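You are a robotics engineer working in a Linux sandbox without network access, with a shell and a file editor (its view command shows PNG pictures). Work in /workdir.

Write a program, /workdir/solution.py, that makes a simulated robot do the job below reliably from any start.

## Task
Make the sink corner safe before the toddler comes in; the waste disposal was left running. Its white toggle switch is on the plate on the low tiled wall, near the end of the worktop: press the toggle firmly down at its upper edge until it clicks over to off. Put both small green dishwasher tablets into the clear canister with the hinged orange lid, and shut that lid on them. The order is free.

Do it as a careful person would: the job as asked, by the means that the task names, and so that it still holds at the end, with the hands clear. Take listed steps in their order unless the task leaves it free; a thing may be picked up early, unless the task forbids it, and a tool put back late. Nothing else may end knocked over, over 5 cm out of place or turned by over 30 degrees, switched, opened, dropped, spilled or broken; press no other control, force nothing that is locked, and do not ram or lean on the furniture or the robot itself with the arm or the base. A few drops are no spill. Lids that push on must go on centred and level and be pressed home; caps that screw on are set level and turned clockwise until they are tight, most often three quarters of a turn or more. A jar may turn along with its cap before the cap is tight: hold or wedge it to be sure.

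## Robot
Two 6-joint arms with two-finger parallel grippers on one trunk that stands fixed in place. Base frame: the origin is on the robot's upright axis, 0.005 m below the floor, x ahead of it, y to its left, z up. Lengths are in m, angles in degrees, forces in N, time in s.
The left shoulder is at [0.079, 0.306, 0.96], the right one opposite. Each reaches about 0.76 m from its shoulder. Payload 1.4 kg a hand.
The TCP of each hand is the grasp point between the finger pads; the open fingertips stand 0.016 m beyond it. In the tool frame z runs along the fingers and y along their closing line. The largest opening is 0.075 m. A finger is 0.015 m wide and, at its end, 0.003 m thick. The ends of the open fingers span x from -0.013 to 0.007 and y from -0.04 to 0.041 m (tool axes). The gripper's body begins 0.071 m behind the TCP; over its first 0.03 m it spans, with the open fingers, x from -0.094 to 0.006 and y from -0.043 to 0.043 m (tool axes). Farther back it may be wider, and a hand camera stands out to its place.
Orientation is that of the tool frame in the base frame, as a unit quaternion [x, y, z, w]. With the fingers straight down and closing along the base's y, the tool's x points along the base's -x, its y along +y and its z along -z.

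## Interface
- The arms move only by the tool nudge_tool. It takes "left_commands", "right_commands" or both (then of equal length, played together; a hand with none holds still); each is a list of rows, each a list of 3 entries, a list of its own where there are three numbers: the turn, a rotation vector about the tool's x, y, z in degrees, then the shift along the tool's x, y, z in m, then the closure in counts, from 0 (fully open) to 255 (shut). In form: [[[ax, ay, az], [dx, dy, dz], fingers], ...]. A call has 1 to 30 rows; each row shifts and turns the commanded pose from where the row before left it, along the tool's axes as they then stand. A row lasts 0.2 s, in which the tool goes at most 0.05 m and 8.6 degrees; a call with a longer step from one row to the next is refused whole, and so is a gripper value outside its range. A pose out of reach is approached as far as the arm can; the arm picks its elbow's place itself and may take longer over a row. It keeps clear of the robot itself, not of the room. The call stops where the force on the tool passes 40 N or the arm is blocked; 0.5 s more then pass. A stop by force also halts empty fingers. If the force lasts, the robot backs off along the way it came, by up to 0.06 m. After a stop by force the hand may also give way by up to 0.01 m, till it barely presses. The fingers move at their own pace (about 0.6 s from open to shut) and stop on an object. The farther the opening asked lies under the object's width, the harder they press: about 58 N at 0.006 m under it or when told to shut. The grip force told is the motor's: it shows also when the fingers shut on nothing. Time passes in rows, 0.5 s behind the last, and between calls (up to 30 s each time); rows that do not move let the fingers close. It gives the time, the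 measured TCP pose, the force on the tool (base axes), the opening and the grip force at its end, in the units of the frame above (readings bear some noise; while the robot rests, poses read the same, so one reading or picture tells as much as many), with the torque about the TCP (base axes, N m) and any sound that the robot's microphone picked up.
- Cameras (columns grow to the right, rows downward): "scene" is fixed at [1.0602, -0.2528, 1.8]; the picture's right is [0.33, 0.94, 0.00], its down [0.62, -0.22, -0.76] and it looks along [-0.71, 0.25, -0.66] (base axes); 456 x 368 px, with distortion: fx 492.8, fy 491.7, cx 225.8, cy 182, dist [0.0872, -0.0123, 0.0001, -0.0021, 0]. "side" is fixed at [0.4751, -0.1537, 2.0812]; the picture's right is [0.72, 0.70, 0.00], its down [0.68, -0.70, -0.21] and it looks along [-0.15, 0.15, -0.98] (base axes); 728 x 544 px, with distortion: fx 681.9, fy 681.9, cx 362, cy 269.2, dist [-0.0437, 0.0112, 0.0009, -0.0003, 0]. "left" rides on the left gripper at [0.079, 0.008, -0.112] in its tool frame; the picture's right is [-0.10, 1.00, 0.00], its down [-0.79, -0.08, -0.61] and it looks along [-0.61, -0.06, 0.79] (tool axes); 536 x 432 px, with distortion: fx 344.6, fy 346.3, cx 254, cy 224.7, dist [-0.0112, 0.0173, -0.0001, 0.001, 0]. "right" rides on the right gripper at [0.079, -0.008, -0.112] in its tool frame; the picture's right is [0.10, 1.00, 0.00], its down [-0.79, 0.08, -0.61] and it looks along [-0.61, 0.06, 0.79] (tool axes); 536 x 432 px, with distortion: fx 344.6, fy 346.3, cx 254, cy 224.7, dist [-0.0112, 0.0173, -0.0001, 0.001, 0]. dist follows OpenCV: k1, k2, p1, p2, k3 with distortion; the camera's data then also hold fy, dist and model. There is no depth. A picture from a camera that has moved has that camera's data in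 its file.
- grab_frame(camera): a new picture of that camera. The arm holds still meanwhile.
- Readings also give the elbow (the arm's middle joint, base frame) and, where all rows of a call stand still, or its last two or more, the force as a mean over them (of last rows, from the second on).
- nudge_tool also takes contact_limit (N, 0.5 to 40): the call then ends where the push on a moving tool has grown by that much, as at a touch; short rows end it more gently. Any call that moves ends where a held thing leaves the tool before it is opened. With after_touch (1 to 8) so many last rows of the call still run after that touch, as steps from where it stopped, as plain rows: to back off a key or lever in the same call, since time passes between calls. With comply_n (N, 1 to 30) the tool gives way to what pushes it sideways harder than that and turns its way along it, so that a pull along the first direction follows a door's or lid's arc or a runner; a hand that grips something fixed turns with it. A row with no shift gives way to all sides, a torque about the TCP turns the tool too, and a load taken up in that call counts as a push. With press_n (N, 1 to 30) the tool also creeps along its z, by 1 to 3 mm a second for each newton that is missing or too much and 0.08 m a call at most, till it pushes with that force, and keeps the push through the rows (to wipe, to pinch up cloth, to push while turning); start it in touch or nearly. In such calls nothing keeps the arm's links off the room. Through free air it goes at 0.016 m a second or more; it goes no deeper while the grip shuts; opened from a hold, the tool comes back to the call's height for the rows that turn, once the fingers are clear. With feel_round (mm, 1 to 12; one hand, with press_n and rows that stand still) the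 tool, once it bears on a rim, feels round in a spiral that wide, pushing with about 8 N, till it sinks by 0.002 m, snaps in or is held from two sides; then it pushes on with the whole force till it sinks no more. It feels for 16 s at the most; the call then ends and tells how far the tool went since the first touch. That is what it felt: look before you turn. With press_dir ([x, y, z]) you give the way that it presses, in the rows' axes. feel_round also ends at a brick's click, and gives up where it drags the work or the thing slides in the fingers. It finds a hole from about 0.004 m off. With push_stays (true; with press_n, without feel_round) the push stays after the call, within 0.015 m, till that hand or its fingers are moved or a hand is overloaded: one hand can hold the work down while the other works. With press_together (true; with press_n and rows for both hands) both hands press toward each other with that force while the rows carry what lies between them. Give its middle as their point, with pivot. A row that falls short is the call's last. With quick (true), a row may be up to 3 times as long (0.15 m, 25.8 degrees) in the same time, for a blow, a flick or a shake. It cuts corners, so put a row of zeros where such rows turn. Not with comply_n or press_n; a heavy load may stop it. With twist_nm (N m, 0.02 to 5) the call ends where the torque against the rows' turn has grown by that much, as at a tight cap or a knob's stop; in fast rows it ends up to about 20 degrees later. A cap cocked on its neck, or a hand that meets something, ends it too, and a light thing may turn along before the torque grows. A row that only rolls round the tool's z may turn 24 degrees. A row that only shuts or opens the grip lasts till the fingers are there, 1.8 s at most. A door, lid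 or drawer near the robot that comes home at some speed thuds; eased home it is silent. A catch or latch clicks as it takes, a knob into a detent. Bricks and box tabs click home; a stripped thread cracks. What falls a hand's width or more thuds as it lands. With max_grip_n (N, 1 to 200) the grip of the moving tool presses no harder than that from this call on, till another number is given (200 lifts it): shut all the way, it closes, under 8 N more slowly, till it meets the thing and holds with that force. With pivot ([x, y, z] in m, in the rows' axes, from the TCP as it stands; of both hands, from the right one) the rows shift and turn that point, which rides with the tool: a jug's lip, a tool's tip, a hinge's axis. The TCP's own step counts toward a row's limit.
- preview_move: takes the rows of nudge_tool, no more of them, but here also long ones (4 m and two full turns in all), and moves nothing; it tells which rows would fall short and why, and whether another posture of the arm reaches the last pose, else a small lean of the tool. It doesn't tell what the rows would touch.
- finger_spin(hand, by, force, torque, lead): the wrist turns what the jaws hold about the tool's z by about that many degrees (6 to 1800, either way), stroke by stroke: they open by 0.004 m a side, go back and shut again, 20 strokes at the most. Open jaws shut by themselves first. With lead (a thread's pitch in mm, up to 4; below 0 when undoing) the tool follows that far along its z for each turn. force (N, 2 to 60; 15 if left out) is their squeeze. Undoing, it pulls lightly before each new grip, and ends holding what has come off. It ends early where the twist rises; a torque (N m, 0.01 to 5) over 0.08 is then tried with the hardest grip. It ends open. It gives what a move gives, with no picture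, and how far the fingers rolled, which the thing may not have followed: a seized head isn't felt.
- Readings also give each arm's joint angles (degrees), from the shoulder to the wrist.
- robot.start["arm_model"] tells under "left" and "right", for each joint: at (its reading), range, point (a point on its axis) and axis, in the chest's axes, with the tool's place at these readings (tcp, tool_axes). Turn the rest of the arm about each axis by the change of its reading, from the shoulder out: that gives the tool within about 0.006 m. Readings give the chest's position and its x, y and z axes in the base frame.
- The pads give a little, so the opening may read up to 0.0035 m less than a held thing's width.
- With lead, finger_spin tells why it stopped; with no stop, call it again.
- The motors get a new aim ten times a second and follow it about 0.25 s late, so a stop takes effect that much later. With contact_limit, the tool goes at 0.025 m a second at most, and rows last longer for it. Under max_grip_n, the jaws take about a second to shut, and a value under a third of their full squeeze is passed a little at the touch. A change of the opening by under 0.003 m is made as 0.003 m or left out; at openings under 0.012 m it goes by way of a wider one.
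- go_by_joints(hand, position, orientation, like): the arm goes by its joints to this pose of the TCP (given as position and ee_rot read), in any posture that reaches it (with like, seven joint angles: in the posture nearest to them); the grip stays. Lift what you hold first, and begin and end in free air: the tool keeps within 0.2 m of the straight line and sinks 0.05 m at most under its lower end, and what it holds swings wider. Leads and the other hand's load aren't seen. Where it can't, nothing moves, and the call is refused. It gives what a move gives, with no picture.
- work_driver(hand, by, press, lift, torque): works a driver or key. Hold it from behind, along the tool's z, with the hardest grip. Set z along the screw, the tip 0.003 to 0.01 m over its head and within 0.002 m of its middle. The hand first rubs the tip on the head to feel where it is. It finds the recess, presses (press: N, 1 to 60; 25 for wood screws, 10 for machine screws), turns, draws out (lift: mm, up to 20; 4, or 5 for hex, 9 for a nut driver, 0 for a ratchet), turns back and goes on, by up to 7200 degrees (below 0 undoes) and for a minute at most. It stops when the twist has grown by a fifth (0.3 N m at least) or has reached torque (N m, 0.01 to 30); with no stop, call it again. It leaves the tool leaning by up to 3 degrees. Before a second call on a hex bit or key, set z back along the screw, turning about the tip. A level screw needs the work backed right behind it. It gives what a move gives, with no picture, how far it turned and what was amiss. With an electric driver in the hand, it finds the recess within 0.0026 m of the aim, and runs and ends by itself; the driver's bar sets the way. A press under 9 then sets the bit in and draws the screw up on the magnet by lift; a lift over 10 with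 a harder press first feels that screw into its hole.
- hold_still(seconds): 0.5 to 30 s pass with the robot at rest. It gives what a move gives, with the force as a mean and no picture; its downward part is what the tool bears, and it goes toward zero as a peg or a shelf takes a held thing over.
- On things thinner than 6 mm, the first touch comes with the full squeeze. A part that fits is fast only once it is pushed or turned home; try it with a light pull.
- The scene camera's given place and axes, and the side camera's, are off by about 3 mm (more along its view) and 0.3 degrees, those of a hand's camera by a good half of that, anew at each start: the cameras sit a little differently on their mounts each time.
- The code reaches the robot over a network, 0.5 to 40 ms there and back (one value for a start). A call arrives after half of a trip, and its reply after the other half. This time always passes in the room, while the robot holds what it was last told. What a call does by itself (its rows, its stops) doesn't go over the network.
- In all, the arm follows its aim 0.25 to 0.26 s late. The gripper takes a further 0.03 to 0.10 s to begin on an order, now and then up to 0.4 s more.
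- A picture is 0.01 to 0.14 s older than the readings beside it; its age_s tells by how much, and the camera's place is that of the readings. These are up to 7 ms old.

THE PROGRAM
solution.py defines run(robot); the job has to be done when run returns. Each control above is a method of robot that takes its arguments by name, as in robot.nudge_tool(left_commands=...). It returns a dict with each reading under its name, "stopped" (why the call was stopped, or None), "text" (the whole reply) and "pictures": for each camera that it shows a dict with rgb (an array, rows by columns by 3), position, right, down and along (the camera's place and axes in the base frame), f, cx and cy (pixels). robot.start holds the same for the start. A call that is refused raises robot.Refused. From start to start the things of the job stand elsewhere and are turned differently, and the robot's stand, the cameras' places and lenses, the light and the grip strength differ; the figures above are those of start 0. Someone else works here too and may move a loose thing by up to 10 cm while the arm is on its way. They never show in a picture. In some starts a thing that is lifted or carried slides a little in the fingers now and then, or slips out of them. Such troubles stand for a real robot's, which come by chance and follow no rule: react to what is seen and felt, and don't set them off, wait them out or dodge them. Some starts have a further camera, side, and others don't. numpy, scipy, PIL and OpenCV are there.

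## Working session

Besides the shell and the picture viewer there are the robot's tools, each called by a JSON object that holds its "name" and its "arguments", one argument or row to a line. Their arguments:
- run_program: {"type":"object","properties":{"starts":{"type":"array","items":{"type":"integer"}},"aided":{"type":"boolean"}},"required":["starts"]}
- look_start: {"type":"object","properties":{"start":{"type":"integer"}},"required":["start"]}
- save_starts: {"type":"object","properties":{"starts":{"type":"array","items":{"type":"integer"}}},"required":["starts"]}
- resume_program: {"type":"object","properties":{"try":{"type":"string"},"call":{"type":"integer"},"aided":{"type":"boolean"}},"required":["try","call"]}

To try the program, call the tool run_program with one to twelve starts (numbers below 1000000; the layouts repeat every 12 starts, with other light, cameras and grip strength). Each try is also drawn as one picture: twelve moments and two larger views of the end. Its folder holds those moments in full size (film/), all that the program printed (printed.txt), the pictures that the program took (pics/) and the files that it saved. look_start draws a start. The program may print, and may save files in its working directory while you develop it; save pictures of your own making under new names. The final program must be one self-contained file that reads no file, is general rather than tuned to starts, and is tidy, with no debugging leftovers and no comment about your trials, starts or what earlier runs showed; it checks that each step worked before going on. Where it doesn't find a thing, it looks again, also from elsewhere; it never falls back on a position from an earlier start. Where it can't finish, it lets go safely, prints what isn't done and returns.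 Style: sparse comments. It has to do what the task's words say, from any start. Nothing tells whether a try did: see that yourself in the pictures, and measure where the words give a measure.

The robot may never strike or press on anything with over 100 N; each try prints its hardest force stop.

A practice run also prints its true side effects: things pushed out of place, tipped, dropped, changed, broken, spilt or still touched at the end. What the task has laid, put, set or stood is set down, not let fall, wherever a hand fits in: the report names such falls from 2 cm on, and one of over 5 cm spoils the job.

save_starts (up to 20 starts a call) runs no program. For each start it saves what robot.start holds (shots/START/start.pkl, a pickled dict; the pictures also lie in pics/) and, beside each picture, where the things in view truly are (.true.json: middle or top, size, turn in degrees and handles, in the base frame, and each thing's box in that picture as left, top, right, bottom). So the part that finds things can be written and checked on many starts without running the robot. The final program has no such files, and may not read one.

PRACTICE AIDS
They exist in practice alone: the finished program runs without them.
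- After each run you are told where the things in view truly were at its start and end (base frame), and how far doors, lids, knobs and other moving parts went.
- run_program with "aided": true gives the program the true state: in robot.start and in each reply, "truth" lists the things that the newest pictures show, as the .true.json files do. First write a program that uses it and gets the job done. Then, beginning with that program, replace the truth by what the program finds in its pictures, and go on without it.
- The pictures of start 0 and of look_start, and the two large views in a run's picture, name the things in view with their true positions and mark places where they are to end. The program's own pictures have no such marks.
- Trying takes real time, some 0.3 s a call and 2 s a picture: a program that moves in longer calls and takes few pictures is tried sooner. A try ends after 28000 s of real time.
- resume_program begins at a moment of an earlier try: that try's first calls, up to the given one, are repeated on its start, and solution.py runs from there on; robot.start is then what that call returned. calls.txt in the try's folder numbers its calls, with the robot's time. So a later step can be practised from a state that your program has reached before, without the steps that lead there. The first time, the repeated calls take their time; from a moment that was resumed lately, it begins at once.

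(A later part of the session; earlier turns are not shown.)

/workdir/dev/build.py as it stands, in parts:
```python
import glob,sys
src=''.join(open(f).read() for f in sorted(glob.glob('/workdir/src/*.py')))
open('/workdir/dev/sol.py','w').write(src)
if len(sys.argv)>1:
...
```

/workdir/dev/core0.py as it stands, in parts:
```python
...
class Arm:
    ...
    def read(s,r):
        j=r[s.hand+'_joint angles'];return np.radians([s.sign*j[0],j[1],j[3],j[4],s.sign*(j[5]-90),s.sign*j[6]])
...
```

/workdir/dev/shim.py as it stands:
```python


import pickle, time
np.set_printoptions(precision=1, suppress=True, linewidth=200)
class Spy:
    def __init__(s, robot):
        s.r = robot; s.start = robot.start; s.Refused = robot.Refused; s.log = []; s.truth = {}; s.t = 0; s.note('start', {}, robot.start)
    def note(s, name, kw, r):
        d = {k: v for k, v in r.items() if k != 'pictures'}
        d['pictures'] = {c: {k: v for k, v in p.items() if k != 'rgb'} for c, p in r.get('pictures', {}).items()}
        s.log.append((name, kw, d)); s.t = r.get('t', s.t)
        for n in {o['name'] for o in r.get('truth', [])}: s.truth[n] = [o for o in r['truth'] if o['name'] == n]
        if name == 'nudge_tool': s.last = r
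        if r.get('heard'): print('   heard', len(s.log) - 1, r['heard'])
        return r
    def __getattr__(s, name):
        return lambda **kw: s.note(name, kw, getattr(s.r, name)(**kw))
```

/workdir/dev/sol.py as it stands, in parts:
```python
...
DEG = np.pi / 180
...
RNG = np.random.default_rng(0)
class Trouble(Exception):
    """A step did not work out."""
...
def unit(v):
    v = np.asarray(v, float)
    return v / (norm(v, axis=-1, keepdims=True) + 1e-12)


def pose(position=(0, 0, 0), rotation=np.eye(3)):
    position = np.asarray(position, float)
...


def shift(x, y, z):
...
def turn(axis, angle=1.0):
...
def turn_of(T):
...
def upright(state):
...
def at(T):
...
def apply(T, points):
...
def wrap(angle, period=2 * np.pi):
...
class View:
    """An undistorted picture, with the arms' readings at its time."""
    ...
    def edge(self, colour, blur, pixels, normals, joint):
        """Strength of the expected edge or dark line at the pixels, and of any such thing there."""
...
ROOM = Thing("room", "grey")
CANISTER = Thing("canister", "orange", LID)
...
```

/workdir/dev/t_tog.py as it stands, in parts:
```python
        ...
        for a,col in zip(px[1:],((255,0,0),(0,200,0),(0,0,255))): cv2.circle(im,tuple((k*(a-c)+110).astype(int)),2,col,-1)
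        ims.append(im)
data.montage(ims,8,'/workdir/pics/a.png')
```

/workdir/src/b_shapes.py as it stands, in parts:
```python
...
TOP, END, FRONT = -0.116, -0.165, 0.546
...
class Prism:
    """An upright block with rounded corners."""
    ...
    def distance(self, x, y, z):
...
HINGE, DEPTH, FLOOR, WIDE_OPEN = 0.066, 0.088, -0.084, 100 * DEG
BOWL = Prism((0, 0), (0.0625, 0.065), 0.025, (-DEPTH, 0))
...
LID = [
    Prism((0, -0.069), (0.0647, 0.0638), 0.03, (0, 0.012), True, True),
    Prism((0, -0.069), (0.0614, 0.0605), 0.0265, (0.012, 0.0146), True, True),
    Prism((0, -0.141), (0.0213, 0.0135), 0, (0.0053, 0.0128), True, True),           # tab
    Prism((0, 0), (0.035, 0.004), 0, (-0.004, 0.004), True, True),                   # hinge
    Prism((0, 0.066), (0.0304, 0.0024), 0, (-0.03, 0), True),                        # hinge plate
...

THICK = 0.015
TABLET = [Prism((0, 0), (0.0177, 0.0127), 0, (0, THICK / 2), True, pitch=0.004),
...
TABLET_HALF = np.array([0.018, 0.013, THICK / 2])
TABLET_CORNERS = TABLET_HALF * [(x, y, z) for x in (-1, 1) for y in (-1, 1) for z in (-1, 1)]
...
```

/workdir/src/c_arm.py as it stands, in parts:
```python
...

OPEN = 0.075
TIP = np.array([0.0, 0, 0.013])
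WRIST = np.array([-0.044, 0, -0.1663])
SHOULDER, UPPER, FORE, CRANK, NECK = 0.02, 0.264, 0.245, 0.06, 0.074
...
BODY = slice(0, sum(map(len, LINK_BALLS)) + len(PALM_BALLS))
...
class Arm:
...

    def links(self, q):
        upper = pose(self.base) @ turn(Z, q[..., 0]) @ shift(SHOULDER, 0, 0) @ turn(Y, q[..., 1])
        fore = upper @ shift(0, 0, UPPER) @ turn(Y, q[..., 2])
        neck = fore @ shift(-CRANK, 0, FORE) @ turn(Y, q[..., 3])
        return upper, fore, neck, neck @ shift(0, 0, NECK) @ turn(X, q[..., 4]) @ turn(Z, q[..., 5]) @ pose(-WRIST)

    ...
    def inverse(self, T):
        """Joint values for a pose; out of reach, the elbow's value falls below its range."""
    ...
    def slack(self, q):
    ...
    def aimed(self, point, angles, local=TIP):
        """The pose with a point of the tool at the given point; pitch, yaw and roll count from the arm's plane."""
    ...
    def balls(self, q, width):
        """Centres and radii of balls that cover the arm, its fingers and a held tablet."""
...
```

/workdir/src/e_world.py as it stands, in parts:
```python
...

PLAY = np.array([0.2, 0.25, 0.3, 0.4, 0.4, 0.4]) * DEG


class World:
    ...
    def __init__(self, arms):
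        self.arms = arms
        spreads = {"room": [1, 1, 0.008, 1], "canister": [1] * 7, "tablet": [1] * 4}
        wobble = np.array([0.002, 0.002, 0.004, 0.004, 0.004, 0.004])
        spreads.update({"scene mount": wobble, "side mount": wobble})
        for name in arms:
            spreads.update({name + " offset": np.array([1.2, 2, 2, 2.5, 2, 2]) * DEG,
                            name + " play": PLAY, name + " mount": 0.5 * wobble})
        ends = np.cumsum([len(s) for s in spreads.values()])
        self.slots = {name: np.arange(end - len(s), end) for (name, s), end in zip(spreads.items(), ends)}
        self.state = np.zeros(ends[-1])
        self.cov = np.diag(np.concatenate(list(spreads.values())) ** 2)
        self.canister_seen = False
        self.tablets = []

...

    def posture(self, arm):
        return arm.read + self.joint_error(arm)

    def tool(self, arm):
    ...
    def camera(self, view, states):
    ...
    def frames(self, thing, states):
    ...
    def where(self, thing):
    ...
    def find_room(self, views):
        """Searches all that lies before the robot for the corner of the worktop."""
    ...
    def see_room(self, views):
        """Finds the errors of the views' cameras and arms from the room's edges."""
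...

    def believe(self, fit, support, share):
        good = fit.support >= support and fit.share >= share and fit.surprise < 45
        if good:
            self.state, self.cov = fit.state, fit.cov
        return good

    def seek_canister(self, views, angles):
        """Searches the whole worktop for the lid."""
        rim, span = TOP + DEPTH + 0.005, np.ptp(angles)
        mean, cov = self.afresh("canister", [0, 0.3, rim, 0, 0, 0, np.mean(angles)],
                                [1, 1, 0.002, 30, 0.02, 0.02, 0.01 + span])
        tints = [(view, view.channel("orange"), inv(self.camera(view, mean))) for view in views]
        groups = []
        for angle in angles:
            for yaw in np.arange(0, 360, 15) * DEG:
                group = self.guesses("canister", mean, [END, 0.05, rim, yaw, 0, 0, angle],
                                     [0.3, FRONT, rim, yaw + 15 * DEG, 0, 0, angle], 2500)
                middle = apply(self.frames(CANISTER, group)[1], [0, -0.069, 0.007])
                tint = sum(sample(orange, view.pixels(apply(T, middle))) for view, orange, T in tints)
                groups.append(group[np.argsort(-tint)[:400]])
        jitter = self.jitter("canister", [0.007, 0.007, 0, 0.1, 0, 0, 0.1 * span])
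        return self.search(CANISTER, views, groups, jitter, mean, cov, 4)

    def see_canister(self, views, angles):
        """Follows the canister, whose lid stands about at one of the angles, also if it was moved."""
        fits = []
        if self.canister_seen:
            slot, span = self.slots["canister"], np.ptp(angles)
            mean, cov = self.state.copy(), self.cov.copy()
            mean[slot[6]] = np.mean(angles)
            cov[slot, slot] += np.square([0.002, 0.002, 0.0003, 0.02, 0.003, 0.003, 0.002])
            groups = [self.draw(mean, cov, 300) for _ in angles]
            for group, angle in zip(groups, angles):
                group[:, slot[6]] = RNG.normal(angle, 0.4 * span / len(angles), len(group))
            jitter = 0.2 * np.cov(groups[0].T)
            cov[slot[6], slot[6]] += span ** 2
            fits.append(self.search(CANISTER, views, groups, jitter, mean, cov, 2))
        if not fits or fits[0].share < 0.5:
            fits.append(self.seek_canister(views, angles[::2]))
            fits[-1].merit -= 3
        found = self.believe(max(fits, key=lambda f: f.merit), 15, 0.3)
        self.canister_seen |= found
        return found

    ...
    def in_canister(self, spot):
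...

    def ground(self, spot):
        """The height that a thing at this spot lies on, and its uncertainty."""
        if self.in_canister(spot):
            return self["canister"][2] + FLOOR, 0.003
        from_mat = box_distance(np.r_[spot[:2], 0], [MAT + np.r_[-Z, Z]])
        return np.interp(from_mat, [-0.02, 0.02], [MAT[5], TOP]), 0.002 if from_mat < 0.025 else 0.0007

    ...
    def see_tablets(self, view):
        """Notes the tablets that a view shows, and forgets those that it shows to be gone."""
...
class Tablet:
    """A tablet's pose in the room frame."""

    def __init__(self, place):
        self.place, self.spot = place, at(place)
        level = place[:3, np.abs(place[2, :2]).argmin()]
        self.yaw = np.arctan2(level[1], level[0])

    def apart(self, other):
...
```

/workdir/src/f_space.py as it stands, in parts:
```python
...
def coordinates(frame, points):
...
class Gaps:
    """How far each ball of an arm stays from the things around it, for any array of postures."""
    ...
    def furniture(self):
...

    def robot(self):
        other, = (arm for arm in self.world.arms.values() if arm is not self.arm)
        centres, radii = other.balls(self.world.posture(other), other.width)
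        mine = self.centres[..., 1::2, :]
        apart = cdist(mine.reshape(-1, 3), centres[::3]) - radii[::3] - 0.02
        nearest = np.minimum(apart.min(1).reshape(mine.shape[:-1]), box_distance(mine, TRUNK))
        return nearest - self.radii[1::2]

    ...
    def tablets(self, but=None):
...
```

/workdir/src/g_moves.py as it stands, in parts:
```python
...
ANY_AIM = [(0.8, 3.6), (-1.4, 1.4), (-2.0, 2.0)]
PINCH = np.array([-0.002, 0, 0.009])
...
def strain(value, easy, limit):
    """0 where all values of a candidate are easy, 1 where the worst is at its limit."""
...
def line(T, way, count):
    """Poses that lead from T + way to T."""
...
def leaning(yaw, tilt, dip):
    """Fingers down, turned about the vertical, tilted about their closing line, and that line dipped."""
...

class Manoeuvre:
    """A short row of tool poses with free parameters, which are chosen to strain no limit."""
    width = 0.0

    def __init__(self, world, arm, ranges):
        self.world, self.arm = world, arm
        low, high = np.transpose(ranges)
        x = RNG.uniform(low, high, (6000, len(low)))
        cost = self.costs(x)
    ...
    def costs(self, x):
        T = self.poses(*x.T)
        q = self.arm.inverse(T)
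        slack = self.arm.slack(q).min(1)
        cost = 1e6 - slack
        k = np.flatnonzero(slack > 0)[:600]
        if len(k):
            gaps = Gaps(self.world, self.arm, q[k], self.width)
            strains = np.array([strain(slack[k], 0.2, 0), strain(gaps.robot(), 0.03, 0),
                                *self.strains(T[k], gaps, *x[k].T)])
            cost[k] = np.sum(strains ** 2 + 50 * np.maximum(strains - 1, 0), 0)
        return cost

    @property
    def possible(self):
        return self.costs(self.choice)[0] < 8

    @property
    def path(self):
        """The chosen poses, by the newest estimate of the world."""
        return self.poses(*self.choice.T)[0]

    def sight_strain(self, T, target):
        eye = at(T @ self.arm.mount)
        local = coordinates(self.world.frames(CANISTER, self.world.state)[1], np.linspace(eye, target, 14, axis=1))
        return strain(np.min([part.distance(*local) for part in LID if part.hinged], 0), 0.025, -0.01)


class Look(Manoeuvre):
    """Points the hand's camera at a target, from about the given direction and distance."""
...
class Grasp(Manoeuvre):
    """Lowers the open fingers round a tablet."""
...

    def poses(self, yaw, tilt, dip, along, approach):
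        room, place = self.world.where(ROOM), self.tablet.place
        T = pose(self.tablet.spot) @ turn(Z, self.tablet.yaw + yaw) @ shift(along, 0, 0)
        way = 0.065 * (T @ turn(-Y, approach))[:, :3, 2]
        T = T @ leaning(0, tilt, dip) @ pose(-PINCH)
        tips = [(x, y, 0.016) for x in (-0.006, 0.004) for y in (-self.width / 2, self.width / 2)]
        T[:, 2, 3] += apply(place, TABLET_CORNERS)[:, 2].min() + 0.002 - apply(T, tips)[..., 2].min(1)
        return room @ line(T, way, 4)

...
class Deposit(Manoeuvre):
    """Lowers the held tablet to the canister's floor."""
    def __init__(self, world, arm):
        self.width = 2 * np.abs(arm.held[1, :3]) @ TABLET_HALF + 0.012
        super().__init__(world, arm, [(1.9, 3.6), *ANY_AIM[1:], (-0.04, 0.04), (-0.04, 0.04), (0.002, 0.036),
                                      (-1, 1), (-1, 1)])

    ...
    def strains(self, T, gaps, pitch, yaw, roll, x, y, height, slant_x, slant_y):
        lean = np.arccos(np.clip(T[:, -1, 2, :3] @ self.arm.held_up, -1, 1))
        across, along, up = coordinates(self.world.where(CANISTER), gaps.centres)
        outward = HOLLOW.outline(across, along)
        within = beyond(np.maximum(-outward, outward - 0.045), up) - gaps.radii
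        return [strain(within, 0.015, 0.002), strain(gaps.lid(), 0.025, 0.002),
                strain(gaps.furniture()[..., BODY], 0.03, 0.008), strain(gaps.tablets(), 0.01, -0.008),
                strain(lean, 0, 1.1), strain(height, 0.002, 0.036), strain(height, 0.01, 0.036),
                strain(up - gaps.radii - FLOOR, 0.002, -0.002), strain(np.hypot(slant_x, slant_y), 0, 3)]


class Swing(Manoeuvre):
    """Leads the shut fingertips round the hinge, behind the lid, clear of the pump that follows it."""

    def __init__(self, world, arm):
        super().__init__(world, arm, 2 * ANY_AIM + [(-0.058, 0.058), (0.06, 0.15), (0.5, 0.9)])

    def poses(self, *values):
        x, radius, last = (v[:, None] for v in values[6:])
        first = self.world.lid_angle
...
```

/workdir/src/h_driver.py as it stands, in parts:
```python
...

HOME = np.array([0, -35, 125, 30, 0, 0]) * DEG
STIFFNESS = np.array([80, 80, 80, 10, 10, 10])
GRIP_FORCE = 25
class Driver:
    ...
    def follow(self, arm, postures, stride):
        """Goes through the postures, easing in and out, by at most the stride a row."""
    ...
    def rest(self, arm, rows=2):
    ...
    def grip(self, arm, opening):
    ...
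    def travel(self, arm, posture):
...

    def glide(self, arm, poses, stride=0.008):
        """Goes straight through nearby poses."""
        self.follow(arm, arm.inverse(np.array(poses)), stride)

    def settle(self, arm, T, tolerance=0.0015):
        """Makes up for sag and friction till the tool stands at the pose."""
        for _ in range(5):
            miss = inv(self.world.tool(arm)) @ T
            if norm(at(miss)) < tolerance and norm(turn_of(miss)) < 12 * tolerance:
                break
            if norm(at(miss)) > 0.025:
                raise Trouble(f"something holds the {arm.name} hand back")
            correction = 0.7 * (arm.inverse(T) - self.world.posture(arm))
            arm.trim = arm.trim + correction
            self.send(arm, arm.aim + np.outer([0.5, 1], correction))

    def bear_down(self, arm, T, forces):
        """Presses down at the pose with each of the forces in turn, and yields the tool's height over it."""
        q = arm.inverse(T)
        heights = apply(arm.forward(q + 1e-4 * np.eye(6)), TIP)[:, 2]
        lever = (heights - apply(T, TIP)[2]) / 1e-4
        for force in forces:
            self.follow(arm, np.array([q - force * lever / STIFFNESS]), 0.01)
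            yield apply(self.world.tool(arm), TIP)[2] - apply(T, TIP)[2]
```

View /workdir/pics/a.png

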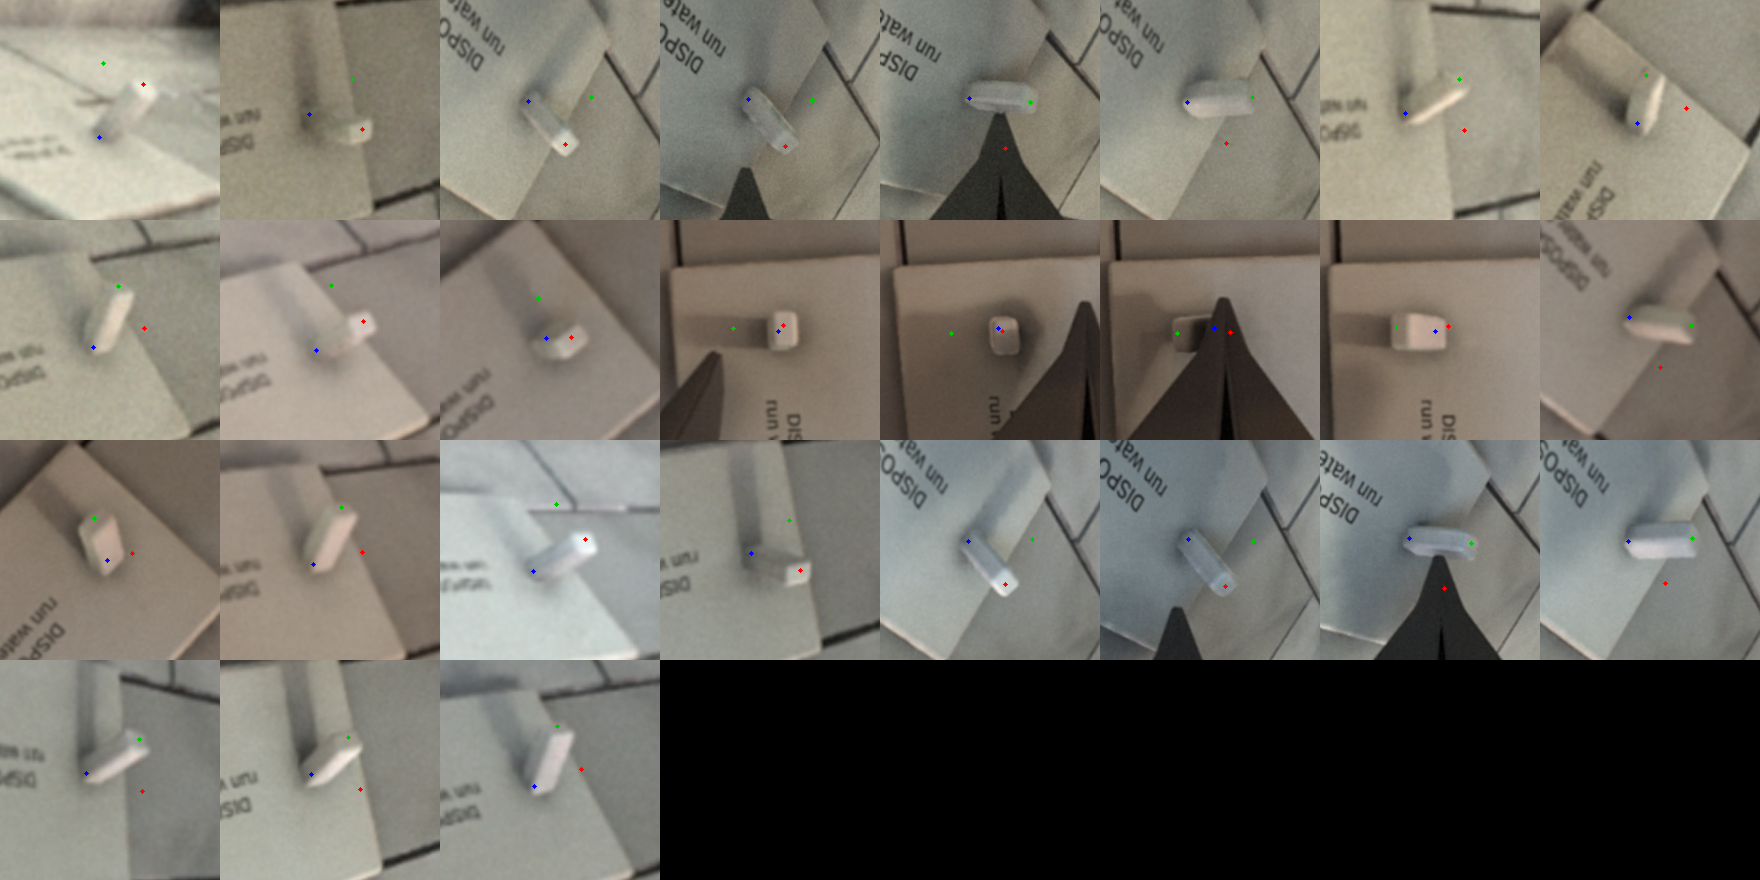

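```bash
cd /workdir && python3 - <<'E'
def sub(p,*pairs):
    p='/workdir/src/'+p;s=open(p).read()
    for a,b in zip(pairs[::2],pairs[1::2]):
        assert s.count(a)==1,(p,a,s.count(a))
        s=s.replace(a,b)
    open(p,'w').write(s)
open('/workdir/dev/ed.py','w').write('''def sub(p,*pairs):
    p='/workdir/src/'+p;s=open(p).read()
    for a,b in zip(pairs[::2],pairs[1::2]):
        assert s.count(a)==1,(p,a,s.count(a))
        s=s.replace(a,b)
    open(p,'w').write(s)
def between(p,a,b,new):
    p='/workdir/src/'+p;s=open(p).read();assert s.count(a)==1,(p,a,s.count(a))
    i=s.index(a);j=s.index(b,i) if b else len(s)
    open(p,'w').write(s[:i]+new+s[j:])
''')
import sys;sys.path.insert(0,'/workdir/dev');from ed import *
sub('b_shapes.py','THICK = 0.015','''TOGGLE = Prism((0, 0.017), (0.005, 0.007), 0, (-0.0035, 0.0035), pitch=0.002)

THICK = 0.015''')
sub('e_world.py','''    def believe(self''','''    def toggle_down(self, view):
        """By how much better the picture fits a toggle that points down than one that points up."""
        wall = inv(self.camera(view, self.state)) @ self.where(ROOM)
        points, tangents = TOGGLE.edges[:, :3], TOGGLE.edges[:, 3:]
        scores = []
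        for angle in (-20 * DEG, 20 * DEG):
            T = wall @ pose(RNG.normal(0, 0.0008, (60, 3))) @ turn(X, angle)
            pixels, ahead = view.pixels(apply(T, points)), view.pixels(apply(T, points + 1e-3 * tangents))
            wanted, whole = view.edge("grey", 1, pixels, unit(ahead - pixels)[..., ::-1] * [1, -1], np.False_)
            scores.append(np.mean((wanted / (whole + 1)) ** 2, 1).max())
        return scores[0] - scores[1]

    def believe(self''',
'''        found = self.believe(max(fits, key=lambda f: f.merit), 15, 0.3)
''','''        stored, before = self.stored(), upright(self["canister"])
        found = self.believe(max(fits, key=lambda f: f.merit), 15, 0.3)
        for tablet in stored:
            tablet.put(upright(self["canister"]) @ inv(before) @ tablet.place)
''',
'''    def ground(self''','''    def stored(self):
        return [tablet for tablet in self.tablets if self.in_canister(tablet.spot)]

    def loose(self):
        return [tablet for tablet in self.tablets if not self.in_canister(tablet.spot)]

    def ground(self''',
'''    def __init__(self, place):
''','''    def __init__(self, place):
        self.put(place)

    def put(self, place):
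''',
'''        self.canister_seen = False
''','''        self.state[self.slots["canister"]] = [0, 0.3, RIM, 0, 0, 0, WIDE_OPEN]
        self.canister_seen = False
''',
'''        rim, span = TOP + DEPTH + 0.005, np.ptp(angles)
''','''        span = np.ptp(angles)
''','[0, 0.3, rim,','[0, 0.3, RIM,','0.05, rim,','0.05, RIM,','FRONT, rim,','FRONT, RIM,',
'0.4, 0.4, 0.4]) * DEG\n','0.4, 0.4, 0.4]) * DEG\nRIM = TOP + DEPTH + 0.005\n')
sub('f_space.py','''    def robot(self):
        other, = (arm for arm in self.world.arms.values() if arm is not self.arm)
        centres, radii = other.balls(self.world.posture(other), other.width)
''','''    def robot(self, parked=False):
        other = self.world.other(self.arm)
        centres, radii = other.balls(HOME if parked else self.world.posture(other), other.width)
''')
sub('e_world.py','''    def posture(self''','''    def other(self, arm):
        return self.arms["left" if arm.name == "right" else "right"]

    def posture(self''')
sub('g_moves.py','gaps.robot()','gaps.robot(parked=True)')
sub('h_driver.py','HOME = np.array([0, -35, 125, 30, 0, 0]) * DEG\n','')
sub('c_arm.py','OPEN = 0.075\n','OPEN = 0.075\nHOME = np.array([0, -35, 125, 30, 0, 0]) * DEG\n')
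between('h_driver.py','    def glide','    def settle','''    def glide(self, arm, T, stride=0.008):
        """Goes straight to a nearby pose."""
        way = inv(T) @ self.world.tool(arm)
        share = np.linspace(0.8, 0, 5)[:, None]
        self.follow(arm, arm.inverse(T @ pose(share * at(way)) @ turn(share * turn_of(way))), stride)

''')
sub('h_driver.py','''    def bear_down''','''    def reach(self, arm, T, tolerance=0.0015):
        self.glide(arm, T)
        self.settle(arm, T, tolerance)

    def bear_down''')
sub('g_moves.py','''class Swing(''','''class SetDown(Manoeuvre):
    """Lays the held tablet on the bare worktop, where the taker gets at it well."""

    def __init__(self, world, arm, taker):
        self.taker, self.width = taker, release_width(arm)
        super().__init__(world, arm, [(1.4, 3.6), *ANY_AIM[1:], (END, 0.15), (0.05, FRONT)])

    def poses(self, pitch, yaw, roll, x, y):
        ground = apply(self.world.where(ROOM), at(shift(x, y, TOP + 0.002)))
        T = self.arm.aimed(ground, np.c_[pitch, yaw, roll], at(self.arm.held))
        lowest = np.r_[apply(self.arm.held, TABLET_CORNERS), fingertips(self.width)]
        T[:, 2, 3] += ground[:, 2] - apply(T, lowest)[..., 2].min(1)
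        return line(T, at(shift(0, 0 * x, 0.05)), 3)

    def strains(self, T, gaps, pitch, yaw, roll, x, y):
        spot = at(T[:, -1] @ self.arm.held)
        toward = (self.taker.base - spot) * [1, 1, 0]
        access = np.linspace(spot, spot + 0.15 * unit(toward) + 0.1 * Z, 4, axis=1)
        bowl, lid = (coordinates(frame, access) for frame in self.world.frames(CANISTER, self.world.state))
        free = np.min([BOWL.distance(*bowl)] + [part.distance(*lid) for part in LID if part.hinged], 0)
        return [strain(gaps.furniture()[..., BODY], 0.02, 0.004), strain(gaps.furniture(), 0.001, -0.002),
                strain(np.minimum(gaps.bowl(), gaps.lid()), 0.025, 0.005), strain(gaps.tablets(), 0.04, 0.005),
                strain(np.minimum(x - END, FRONT - y), 0.06, 0.02), strain(norm(toward, axis=1), 0.5, 0.68),
                strain(free, 0.08, 0.02), strain(held_lean(self.arm, T), 0, 0.9)]


class Swing(''',
'''        self.width = 2 * np.abs(arm.held[1, :3]) @ TABLET_HALF + 0.012
''','''        self.width = release_width(arm)
''',
'''        lean = np.arccos(np.clip(T[:, -1, 2, :3] @ self.arm.held_up, -1, 1))
''','','strain(lean, 0, 1.1)','strain(held_lean(self.arm, T), 0, 1.1)',
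'''        tips = [(x, y, 0.016) for x in (-0.006, 0.004) for y in (-self.width / 2, self.width / 2)]
''','','apply(T, tips)','apply(T, fingertips(self.width))',
'''class Manoeuvre:''','''def fingertips(width):
    return [(x, y, 0.016) for x in (-0.006, 0.004) for y in (-width / 2, width / 2)]


def release_width(arm):
    return 2 * np.abs(arm.held[1, :3]) @ TABLET_HALF + 0.012


def held_lean(arm, T):
    return np.arccos(np.clip(T[:, -1, 2, :3] @ arm.held_up, -1, 1))


class Manoeuvre:''')
E
cat > src/i_job.py <<'E'


# ---------------------------------------------------------------- the job

ANY_LID_ANGLE = np.linspace(0, WIDE_OPEN, 9)


class Job(Driver):

    def __init__(self, robot):
        super().__init__(robot)
        self.working = None
        self.calibrated = set()
        self.lid_angles = [WIDE_OPEN]
        self.disposal_off = self.tablets_in = self.lid_shut = False

    def best(self, manoeuvre, what):
        plans = [manoeuvre(self.world, arm) for arm in self.arms.values()]
        plan = min(plans, key=lambda p: p.cost + 0.15 * (p.arm is not self.working))
        if not plan.possible:
            raise Trouble(f"no hand gets at {what}")
        return plan

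    def go(self, arm, T):
        """Only one arm is out over the worktop at a time."""
        if self.working not in (None, arm):
            self.travel(self.working, HOME)
        self.working = arm
        self.travel(arm, arm.inverse(T))
        self.rest(arm)

    def look(self, arm, spot, direction, distance):
        room = self.world.where(ROOM)
        plan = Look(self.world, arm, apply(room, spot), room[:3, :3] @ direction, distance)
        if not plan.possible:
            raise Trouble(f"the {arm.name} hand finds no place to look from")
        self.go(arm, plan.path[0])
        if arm.held is None:
            self.grip(arm, OPEN)

    def observe(self, arm):
        """Takes in all cameras, and tells whether they show the canister."""
        views = [self.view(name) for name in self.fixed + [arm.name]]
        self.world.see_room(views[-1:])
        found = self.world.see_canister(views, self.lid_angles)
        if arm.held is None and not self.tablets_in:
            for view in views:
                self.world.see_tablets(view)
        return found

    def find_canister(self, arm):
        for direction in ((-1, 0.3, 1.2), (-0.3, 1, 1.2), (-1, -0.6, 1.2)):
            self.look(arm, self.world["canister"][:3] + 0.03 * Z, direction, 0.36)
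            if self.observe(arm):
                return
            self.lid_angles = ANY_LID_ANGLE
        raise Trouble("the canister is not in sight")

    def find_corner(self):
        views = [View(name, self.robot.start["pictures"][name], self.arms) for name in self.fixed]
        for share in (0.45, 0.42, 0.38, 0.34, 0.3):
            if self.world.believe(self.world.find_room(views), 30, share):
                self.world.see_canister(views, self.lid_angles)
                return
            views = [self.view(name) for name in self.fixed]
        raise Trouble("the sink corner is not in sight")

    def calibrate(self, arm):
        """Learns the joints' errors from pictures of the tiled wall."""
        good = 0
        for direction in ((-1, 1, 1), (-0.1, 1, 0.4), (-0.4, 1, 1.4), (-1, 1, 0.3), (0.2, 1, 0.8)):
            self.look(arm, (0, 0, -0.04), direction, 0.33)
            good += self.world.see_room([self.view(arm.name)])
            if good == 2:
                self.calibrated.add(arm)
                return
        raise Trouble(f"the {arm.name} camera does not find the wall")

    def get_ready(self):
        self.park()
        for arm in self.arms.values():
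            if arm not in self.calibrated:
                self.calibrate(arm)

    def park(self):
        for arm in sorted(self.arms.values(), key=lambda arm: arm is not self.working):
            self.travel(arm, HOME)
        self.working = None

    def switch_off(self):
        flick = self.best(Flick, "the switch")
        arm, clicked = flick.arm, False
        self.go(arm, flick.path[0])
        self.world.see_room([self.view(arm.name)])
        self.grip(arm, 0)
        try:
            self.reach(arm, flick.path[1])
            self.world.see_room([self.view(arm.name)])
            self.settle(arm, flick.path[1])
            for height in self.bear_down(arm, flick.path[2], np.arange(0, 34, 1.5)):
                clicked = "click" in self.heard
                if clicked or height < -0.018:
                    break
        finally:
            here = self.world.tool(arm)
            slipped = (here - flick.path[2])[2, 3] < -0.018
            self.glide(arm, pose(0.03 * self.world.where(ROOM)[:3, 1]) @ here if slipped else flick.path[1])
            self.glide(arm, flick.path[0])
        self.grip(arm, OPEN)
        view = self.view(arm.name)
        self.world.see_room([view])
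        self.disposal_off = self.world.toggle_down(view) > (-0.05 if clicked else 0.1)
        if not self.disposal_off:
            raise Trouble("the toggle did not click over")

    def survey(self):
        """Looks from place to place till both tablets are accounted for."""
        canister = self.world["canister"][:3] + FLOOR * Z
        for spot, direction in ((canister, (0, 0, 1)), ((0, 0.47, TOP), (-0.3, 0.5, 1)), ((0, 0.15, TOP), (-0.5, 0, 1)),
                                ((0.2, 0.45, TOP), (-0.5, 0.5, 1)), (canister, (-1, 0, 1))):
            if len(self.world.tablets) >= 2 or self.world.loose():
                return
            point = apply(self.world.where(ROOM), spot)
            arm = min(self.arms.values(), key=lambda arm: norm(arm.base - point))
            self.look(arm, spot, direction, 0.3)
            self.observe(arm)
        if len(self.world.tablets) < 2 and not self.world.loose():
            raise Trouble("a tablet is not in sight")

    def deposit_cost(self, arm):
        held = arm.held, arm.held_up
        arm.take(leaning(0, 0.5, 0) @ pose(-PINCH), pose())
        cost = Deposit(self.world, arm).cost
        arm.held, arm.held_up = held
        return cost

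    def pick(self):
        onward = {arm: min(self.deposit_cost(arm), 3) for arm in self.arms.values()}
        grasps = [Grasp(self.world, arm, tablet) for tablet in self.world.loose() for arm in onward]
        grasp = min(grasps, key=lambda g: g.cost + onward[g.arm])
        if not grasp.possible:
            raise Trouble("no hand gets at a tablet")
        arm = grasp.arm
        self.go(arm, grasp.path[0])
        self.grip(arm, grasp.width)
        self.settle(arm, grasp.path[0], 0.003)
        self.observe(arm)
        grasp.aim_anew(self.world.loose())
        try:
            self.reach(arm, grasp.path[-2])
            grasp.aim_anew(self.world.see_tablets(self.view(arm.name)))
            self.reach(arm, grasp.path[-1])
            self.grip(arm, 0)
            self.rest(arm)
            if not arm.gripping:
                raise Trouble("the fingers missed the tablet")
            arm.take(self.world.tool(arm), self.world.where(ROOM) @ grasp.tablet.place)
        finally:
            if arm.held is None:
                self.grip(arm, grasp.width)
            self.glide(arm, grasp.path[0])

    def lay_down(self, plan):
        arm, path = plan.arm, plan.path
        try:
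            self.settle(arm, path[0], 0.002)
            self.reach(arm, path[len(path) // 2])
            self.reach(arm, path[-1], 0.0025)
            if not arm.gripping:
                raise Trouble("the tablet slipped out")
            place = inv(self.world.where(ROOM)) @ self.world.tool(arm) @ arm.held
            arm.held = None
            self.grip(arm, max(plan.width, arm.width + 0.01))
            place[2, 3] = self.world.ground(at(place))[0] + THICK / 2
            self.world.tablets.append(Tablet(place))
        finally:
            self.glide(arm, path[0])
        self.grip(arm, 0.06)
        self.observe(arm)

    def carry(self, arm):
        plan = Deposit(self.world, arm)
        other = self.world.other(arm)
        if plan.cost > 2 and self.deposit_cost(other) < min(plan.cost - 1, 8):
            relay = SetDown(self.world, arm, other)
            plan = relay if relay.cost < plan.cost else plan
        if not plan.possible:
            raise Trouble("no hand gets into the canister")
        entry = plan.path[0]
        self.go(arm, entry)
        if not self.observe(arm):
            self.find_canister(arm)
            self.go(arm, plan.path[0])
        if norm(at(plan.path[0] - entry)) > 0.015 or not plan.possible:
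            raise Trouble("the canister has moved")
        self.lay_down(plan)

    def store_tablets(self):
        for _ in range(8):
            arm = self.working or self.arms["left"]
            if arm.held is not None and not arm.gripping:
                arm.held = None
            if arm.held is None:
                self.observe(arm)
                self.survey()
                if not self.world.loose():
                    self.tablets_in = True
                    return
                self.pick()
            self.carry(self.working)
        raise Trouble("the tablets do not stay in the canister")

    def shut_lid(self):
        if self.world.lid_angle > 45 * DEG:
            swing = self.best(Swing, "the back of the lid")
            arm, entry = swing.arm, swing.path[0]
            self.grip(arm, 0)
            self.go(arm, entry)
            self.observe(arm)
            if norm(at(swing.path[0] - entry)) > 0.012:
                raise Trouble("the canister has moved")
            self.settle(arm, swing.path[0], 0.002)
            self.lid_angles = ANY_LID_ANGLE
            self.follow(arm, arm.inverse(swing.path), 0.006)
            self.rest(arm, 5)
            if not self.observe(arm):
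                self.find_canister(arm)
            if self.world.lid_angle > 45 * DEG:
                raise Trouble("the lid stayed open")
        press = self.best(Press, "the top of the lid")
        arm, entry = press.arm, press.path[0]
        self.grip(arm, 0)
        self.go(arm, entry)
        self.observe(arm)
        if norm(at(press.path[0] - entry)) > 0.012:
            raise Trouble("the canister has moved")
        try:
            self.reach(arm, press.path[1], 0.002)
            self.glide(arm, press.path[2])
            list(self.bear_down(arm, press.path[3], [2, 4]))
        finally:
            self.glide(arm, shift(0, 0, 0.04) @ press.path[3])
        self.find_canister(arm)
        self.lid_shut = self.world.lid_angle < 4 * DEG
        if not self.lid_shut:
            raise Trouble("the lid is not down")


def persist(step, tries):
    for _ in range(tries):
        try:
            step()
            return True
        except Trouble as trouble:
            print(f"{step.__name__}: {trouble}")
    return False


def run(robot):
    job = Job(robot)
    if persist(job.find_corner, 1) and persist(job.get_ready, 3):
        persist(job.switch_off, 3)
        if persist(job.store_tablets, 12):
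            persist(job.shut_lid, 5)
        if not job.disposal_off:
            persist(job.switch_off, 3)
        persist(job.park, 3)
    for done, complaint in ((job.disposal_off, "the waste disposal is not switched off"),
                            (job.tablets_in, "the tablets are not both in the canister"),
                            (job.lid_shut, "the lid is not shut")):
        if not done:
            print("Not done:", complaint)
E
python3 - <<'E'
import sys;sys.path.insert(0,'/workdir/dev');from ed import *
sub('c_arm.py','''    def links(self''','''    @property
    def gripping(self):
        return self.opening == 0 and 0.009 < self.width < 0.047

    def take(self, tool, tablet):
        self.held, self.held_up = inv(tool) @ tablet, tool[2, :3]
        self.held[1, 3] = 0

    def links(self''')
sub('g_moves.py','''    def poses(self, yaw, tilt, dip''','''    def aim_anew(self, tablets):
        for tablet in tablets:
            twist = wrap(tablet.yaw - self.tablet.yaw, np.pi)
            if not tablet.apart(self.tablet) and abs(twist) < 0.3:
                tablet.yaw, self.tablet = self.tablet.yaw + twist, tablet
                if self.possible:
                    return
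        raise Trouble("the tablet does not lie as expected")

    def poses(self, yaw, tilt, dip''')
sub('i_job.py','''@ grasp.tablet.place)
''','''@ grasp.tablet.place)
            self.world.tablets.remove(grasp.tablet)
''')
E
cat > dev/watch.py <<'E'

import functools
_run = run
OUT = []
def note(*a): OUT.append('%3d %5.0f ' % (len(SPY.log) - 1, SPY.t) + ' '.join(str(x) for x in a))
def hook(cls, name, after):
    f = getattr(cls, name)
    @functools.wraps(f)
    def g(*a, **k):
        r = f(*a, **k); after(r, *a, **k); return r
    setattr(cls, name, g)
mm = lambda v: (np.array(v) * 1e3).round(0).astype(int).tolist()
def true_room():
    sw = SPY.truth['disposal switch'][0]
    return pose(sw['pivot']) @ turn(Z, np.arctan2(sw['axis'][1], sw['axis'][0]))
def on_believe(r, w, fit, *a):
    s = '%s %s sup %.0f sh %.2f sur %.0f %s' % (fit.thing.name, 'ok' if r else 'NO', fit.support, fit.share, fit.surprise, fit.matched.round())
    if fit.thing is CANISTER:
        s += ' at %s yaw %.0f lid %.1f' % (mm(w['canister'][:3]), w['canister'][3] / DEG, w.lid_angle / DEG)
        if 'vacuum canister' in SPY.truth: s += ' err %s truelid %s' % (mm(apply(w.where(CANISTER), [0, 0, -.044]) - SPY.truth['vacuum canister'][0]['centre']), SPY.truth['vacuum canister lid'][0]['now'])
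    note('  see', s)
hook(World, 'believe', on_believe)
hook(World, 'fit_tablet', lambda r, w, v, spot: note('    tablet?', v[0].name, mm(r.state[w.slots['tablet']][:3]), 'sup %.0f sh %.2f up %d' % (r.support, r.share, r.thing.rest[2, 2])))
hook(World, 'toggle_down', lambda r, *a: note('toggle %.2f' % r))
def on_plan(r, m, *a):
    x = m.choice; T = m.poses(*x.T); q = m.arm.inverse(T)
    st = np.array([strain(m.arm.slack(q).min(1), .2, 0), *m.strains(T, Gaps(m.world, m.arm, q, m.width), *x.T)]).ravel()
    if type(m) is not Look or m.cost > 2: note('plan', type(m).__name__, m.arm.name, '%.1f' % min(m.cost, 99), *([x[0].round(3).tolist(), st] if m.cost < 99 else []))
hook(Manoeuvre, '__init__', on_plan)
hook(Route, 'find', lambda r, s: s.margin < .04 and note('route', s.arm.name, mm(s.end_gaps), mm(s.margin), len(r)))
hook(Driver, 'settle', lambda r, j, arm, T, *a: note('  settled', mm(at(j.world.tool(arm) - T)), 'trim', np.array(arm.trim) / DEG))
def on_grip(r, j, arm, o):
    s = ''
    if 'dishwasher tablet' in SPY.truth:
        p = min((apply(inv(j.world.tool(arm)), t['centre']) for t in SPY.truth['dishwasher tablet']), key=norm)
        if norm(p) < .05: s = 'true tablet in tool %s' % mm(p)
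    note('  grip', arm.name, mm(o), '%.1f' % (arm.width * 1e3), s)
hook(Driver, 'grip', on_grip)
hook(Job, 'observe', lambda r, j, arm: (note('observed', r, 'loose', [mm(t.spot) for t in j.world.loose()], 'stored', [mm(t.spot) for t in j.world.stored()]), arm.held is not None and on_grip(0, j, arm, 0)))
_print = print
def print(*a): note('PRINT', *a); _print(*a)
def run(robot):
    global SPY
    SPY = Spy(robot)
    try: _run(SPY)
    finally:
        pickle.dump(SPY.log, open('log.pkl', 'wb')); open('notes.txt', 'w').write('\n'.join(OUT) + '\n')
E
python3 dev/build.py shim.py watch.py
cat >> dev/t_tog.py <<'E'
E
sed -i "s/        ims.append(im)/        ims.append(im);print(data.get(v.truth,'disposal switch')[0]['now'],'%.2f'%w.toggle_down(v),end=' | ')/" dev/t_tog.py
export OMP_NUM_THREADS=1 OPENBLAS_NUM_THREADS=1; cd dev && python3 t_tog.py
```

```text
40.0 -0.06 | 40.0 -0.21 | 40.0 -0.30 | 40.0 -0.13 | -0.0 0.29 | -0.0 0.13 | -0.0 0.16 | -0.0 0.23 | -0.0 0.16 | 40.0 -0.20 | 40.0 -0.18 | 40.0 0.03 | 40.0 -0.24 | -0.0 0.12 | -0.0 0.12 | -0.0 0.19 | -0.0 0.26 | -0.0 0.20 | 40.0 -0.14 | 40.0 -0.18 | 40.0 -0.35 | 40.0 -0.25 | -0.0 0.22 | -0.0 0.20 | -0.0 0.20 | -0.0 0.23 | -0.0 0.18 | 
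```

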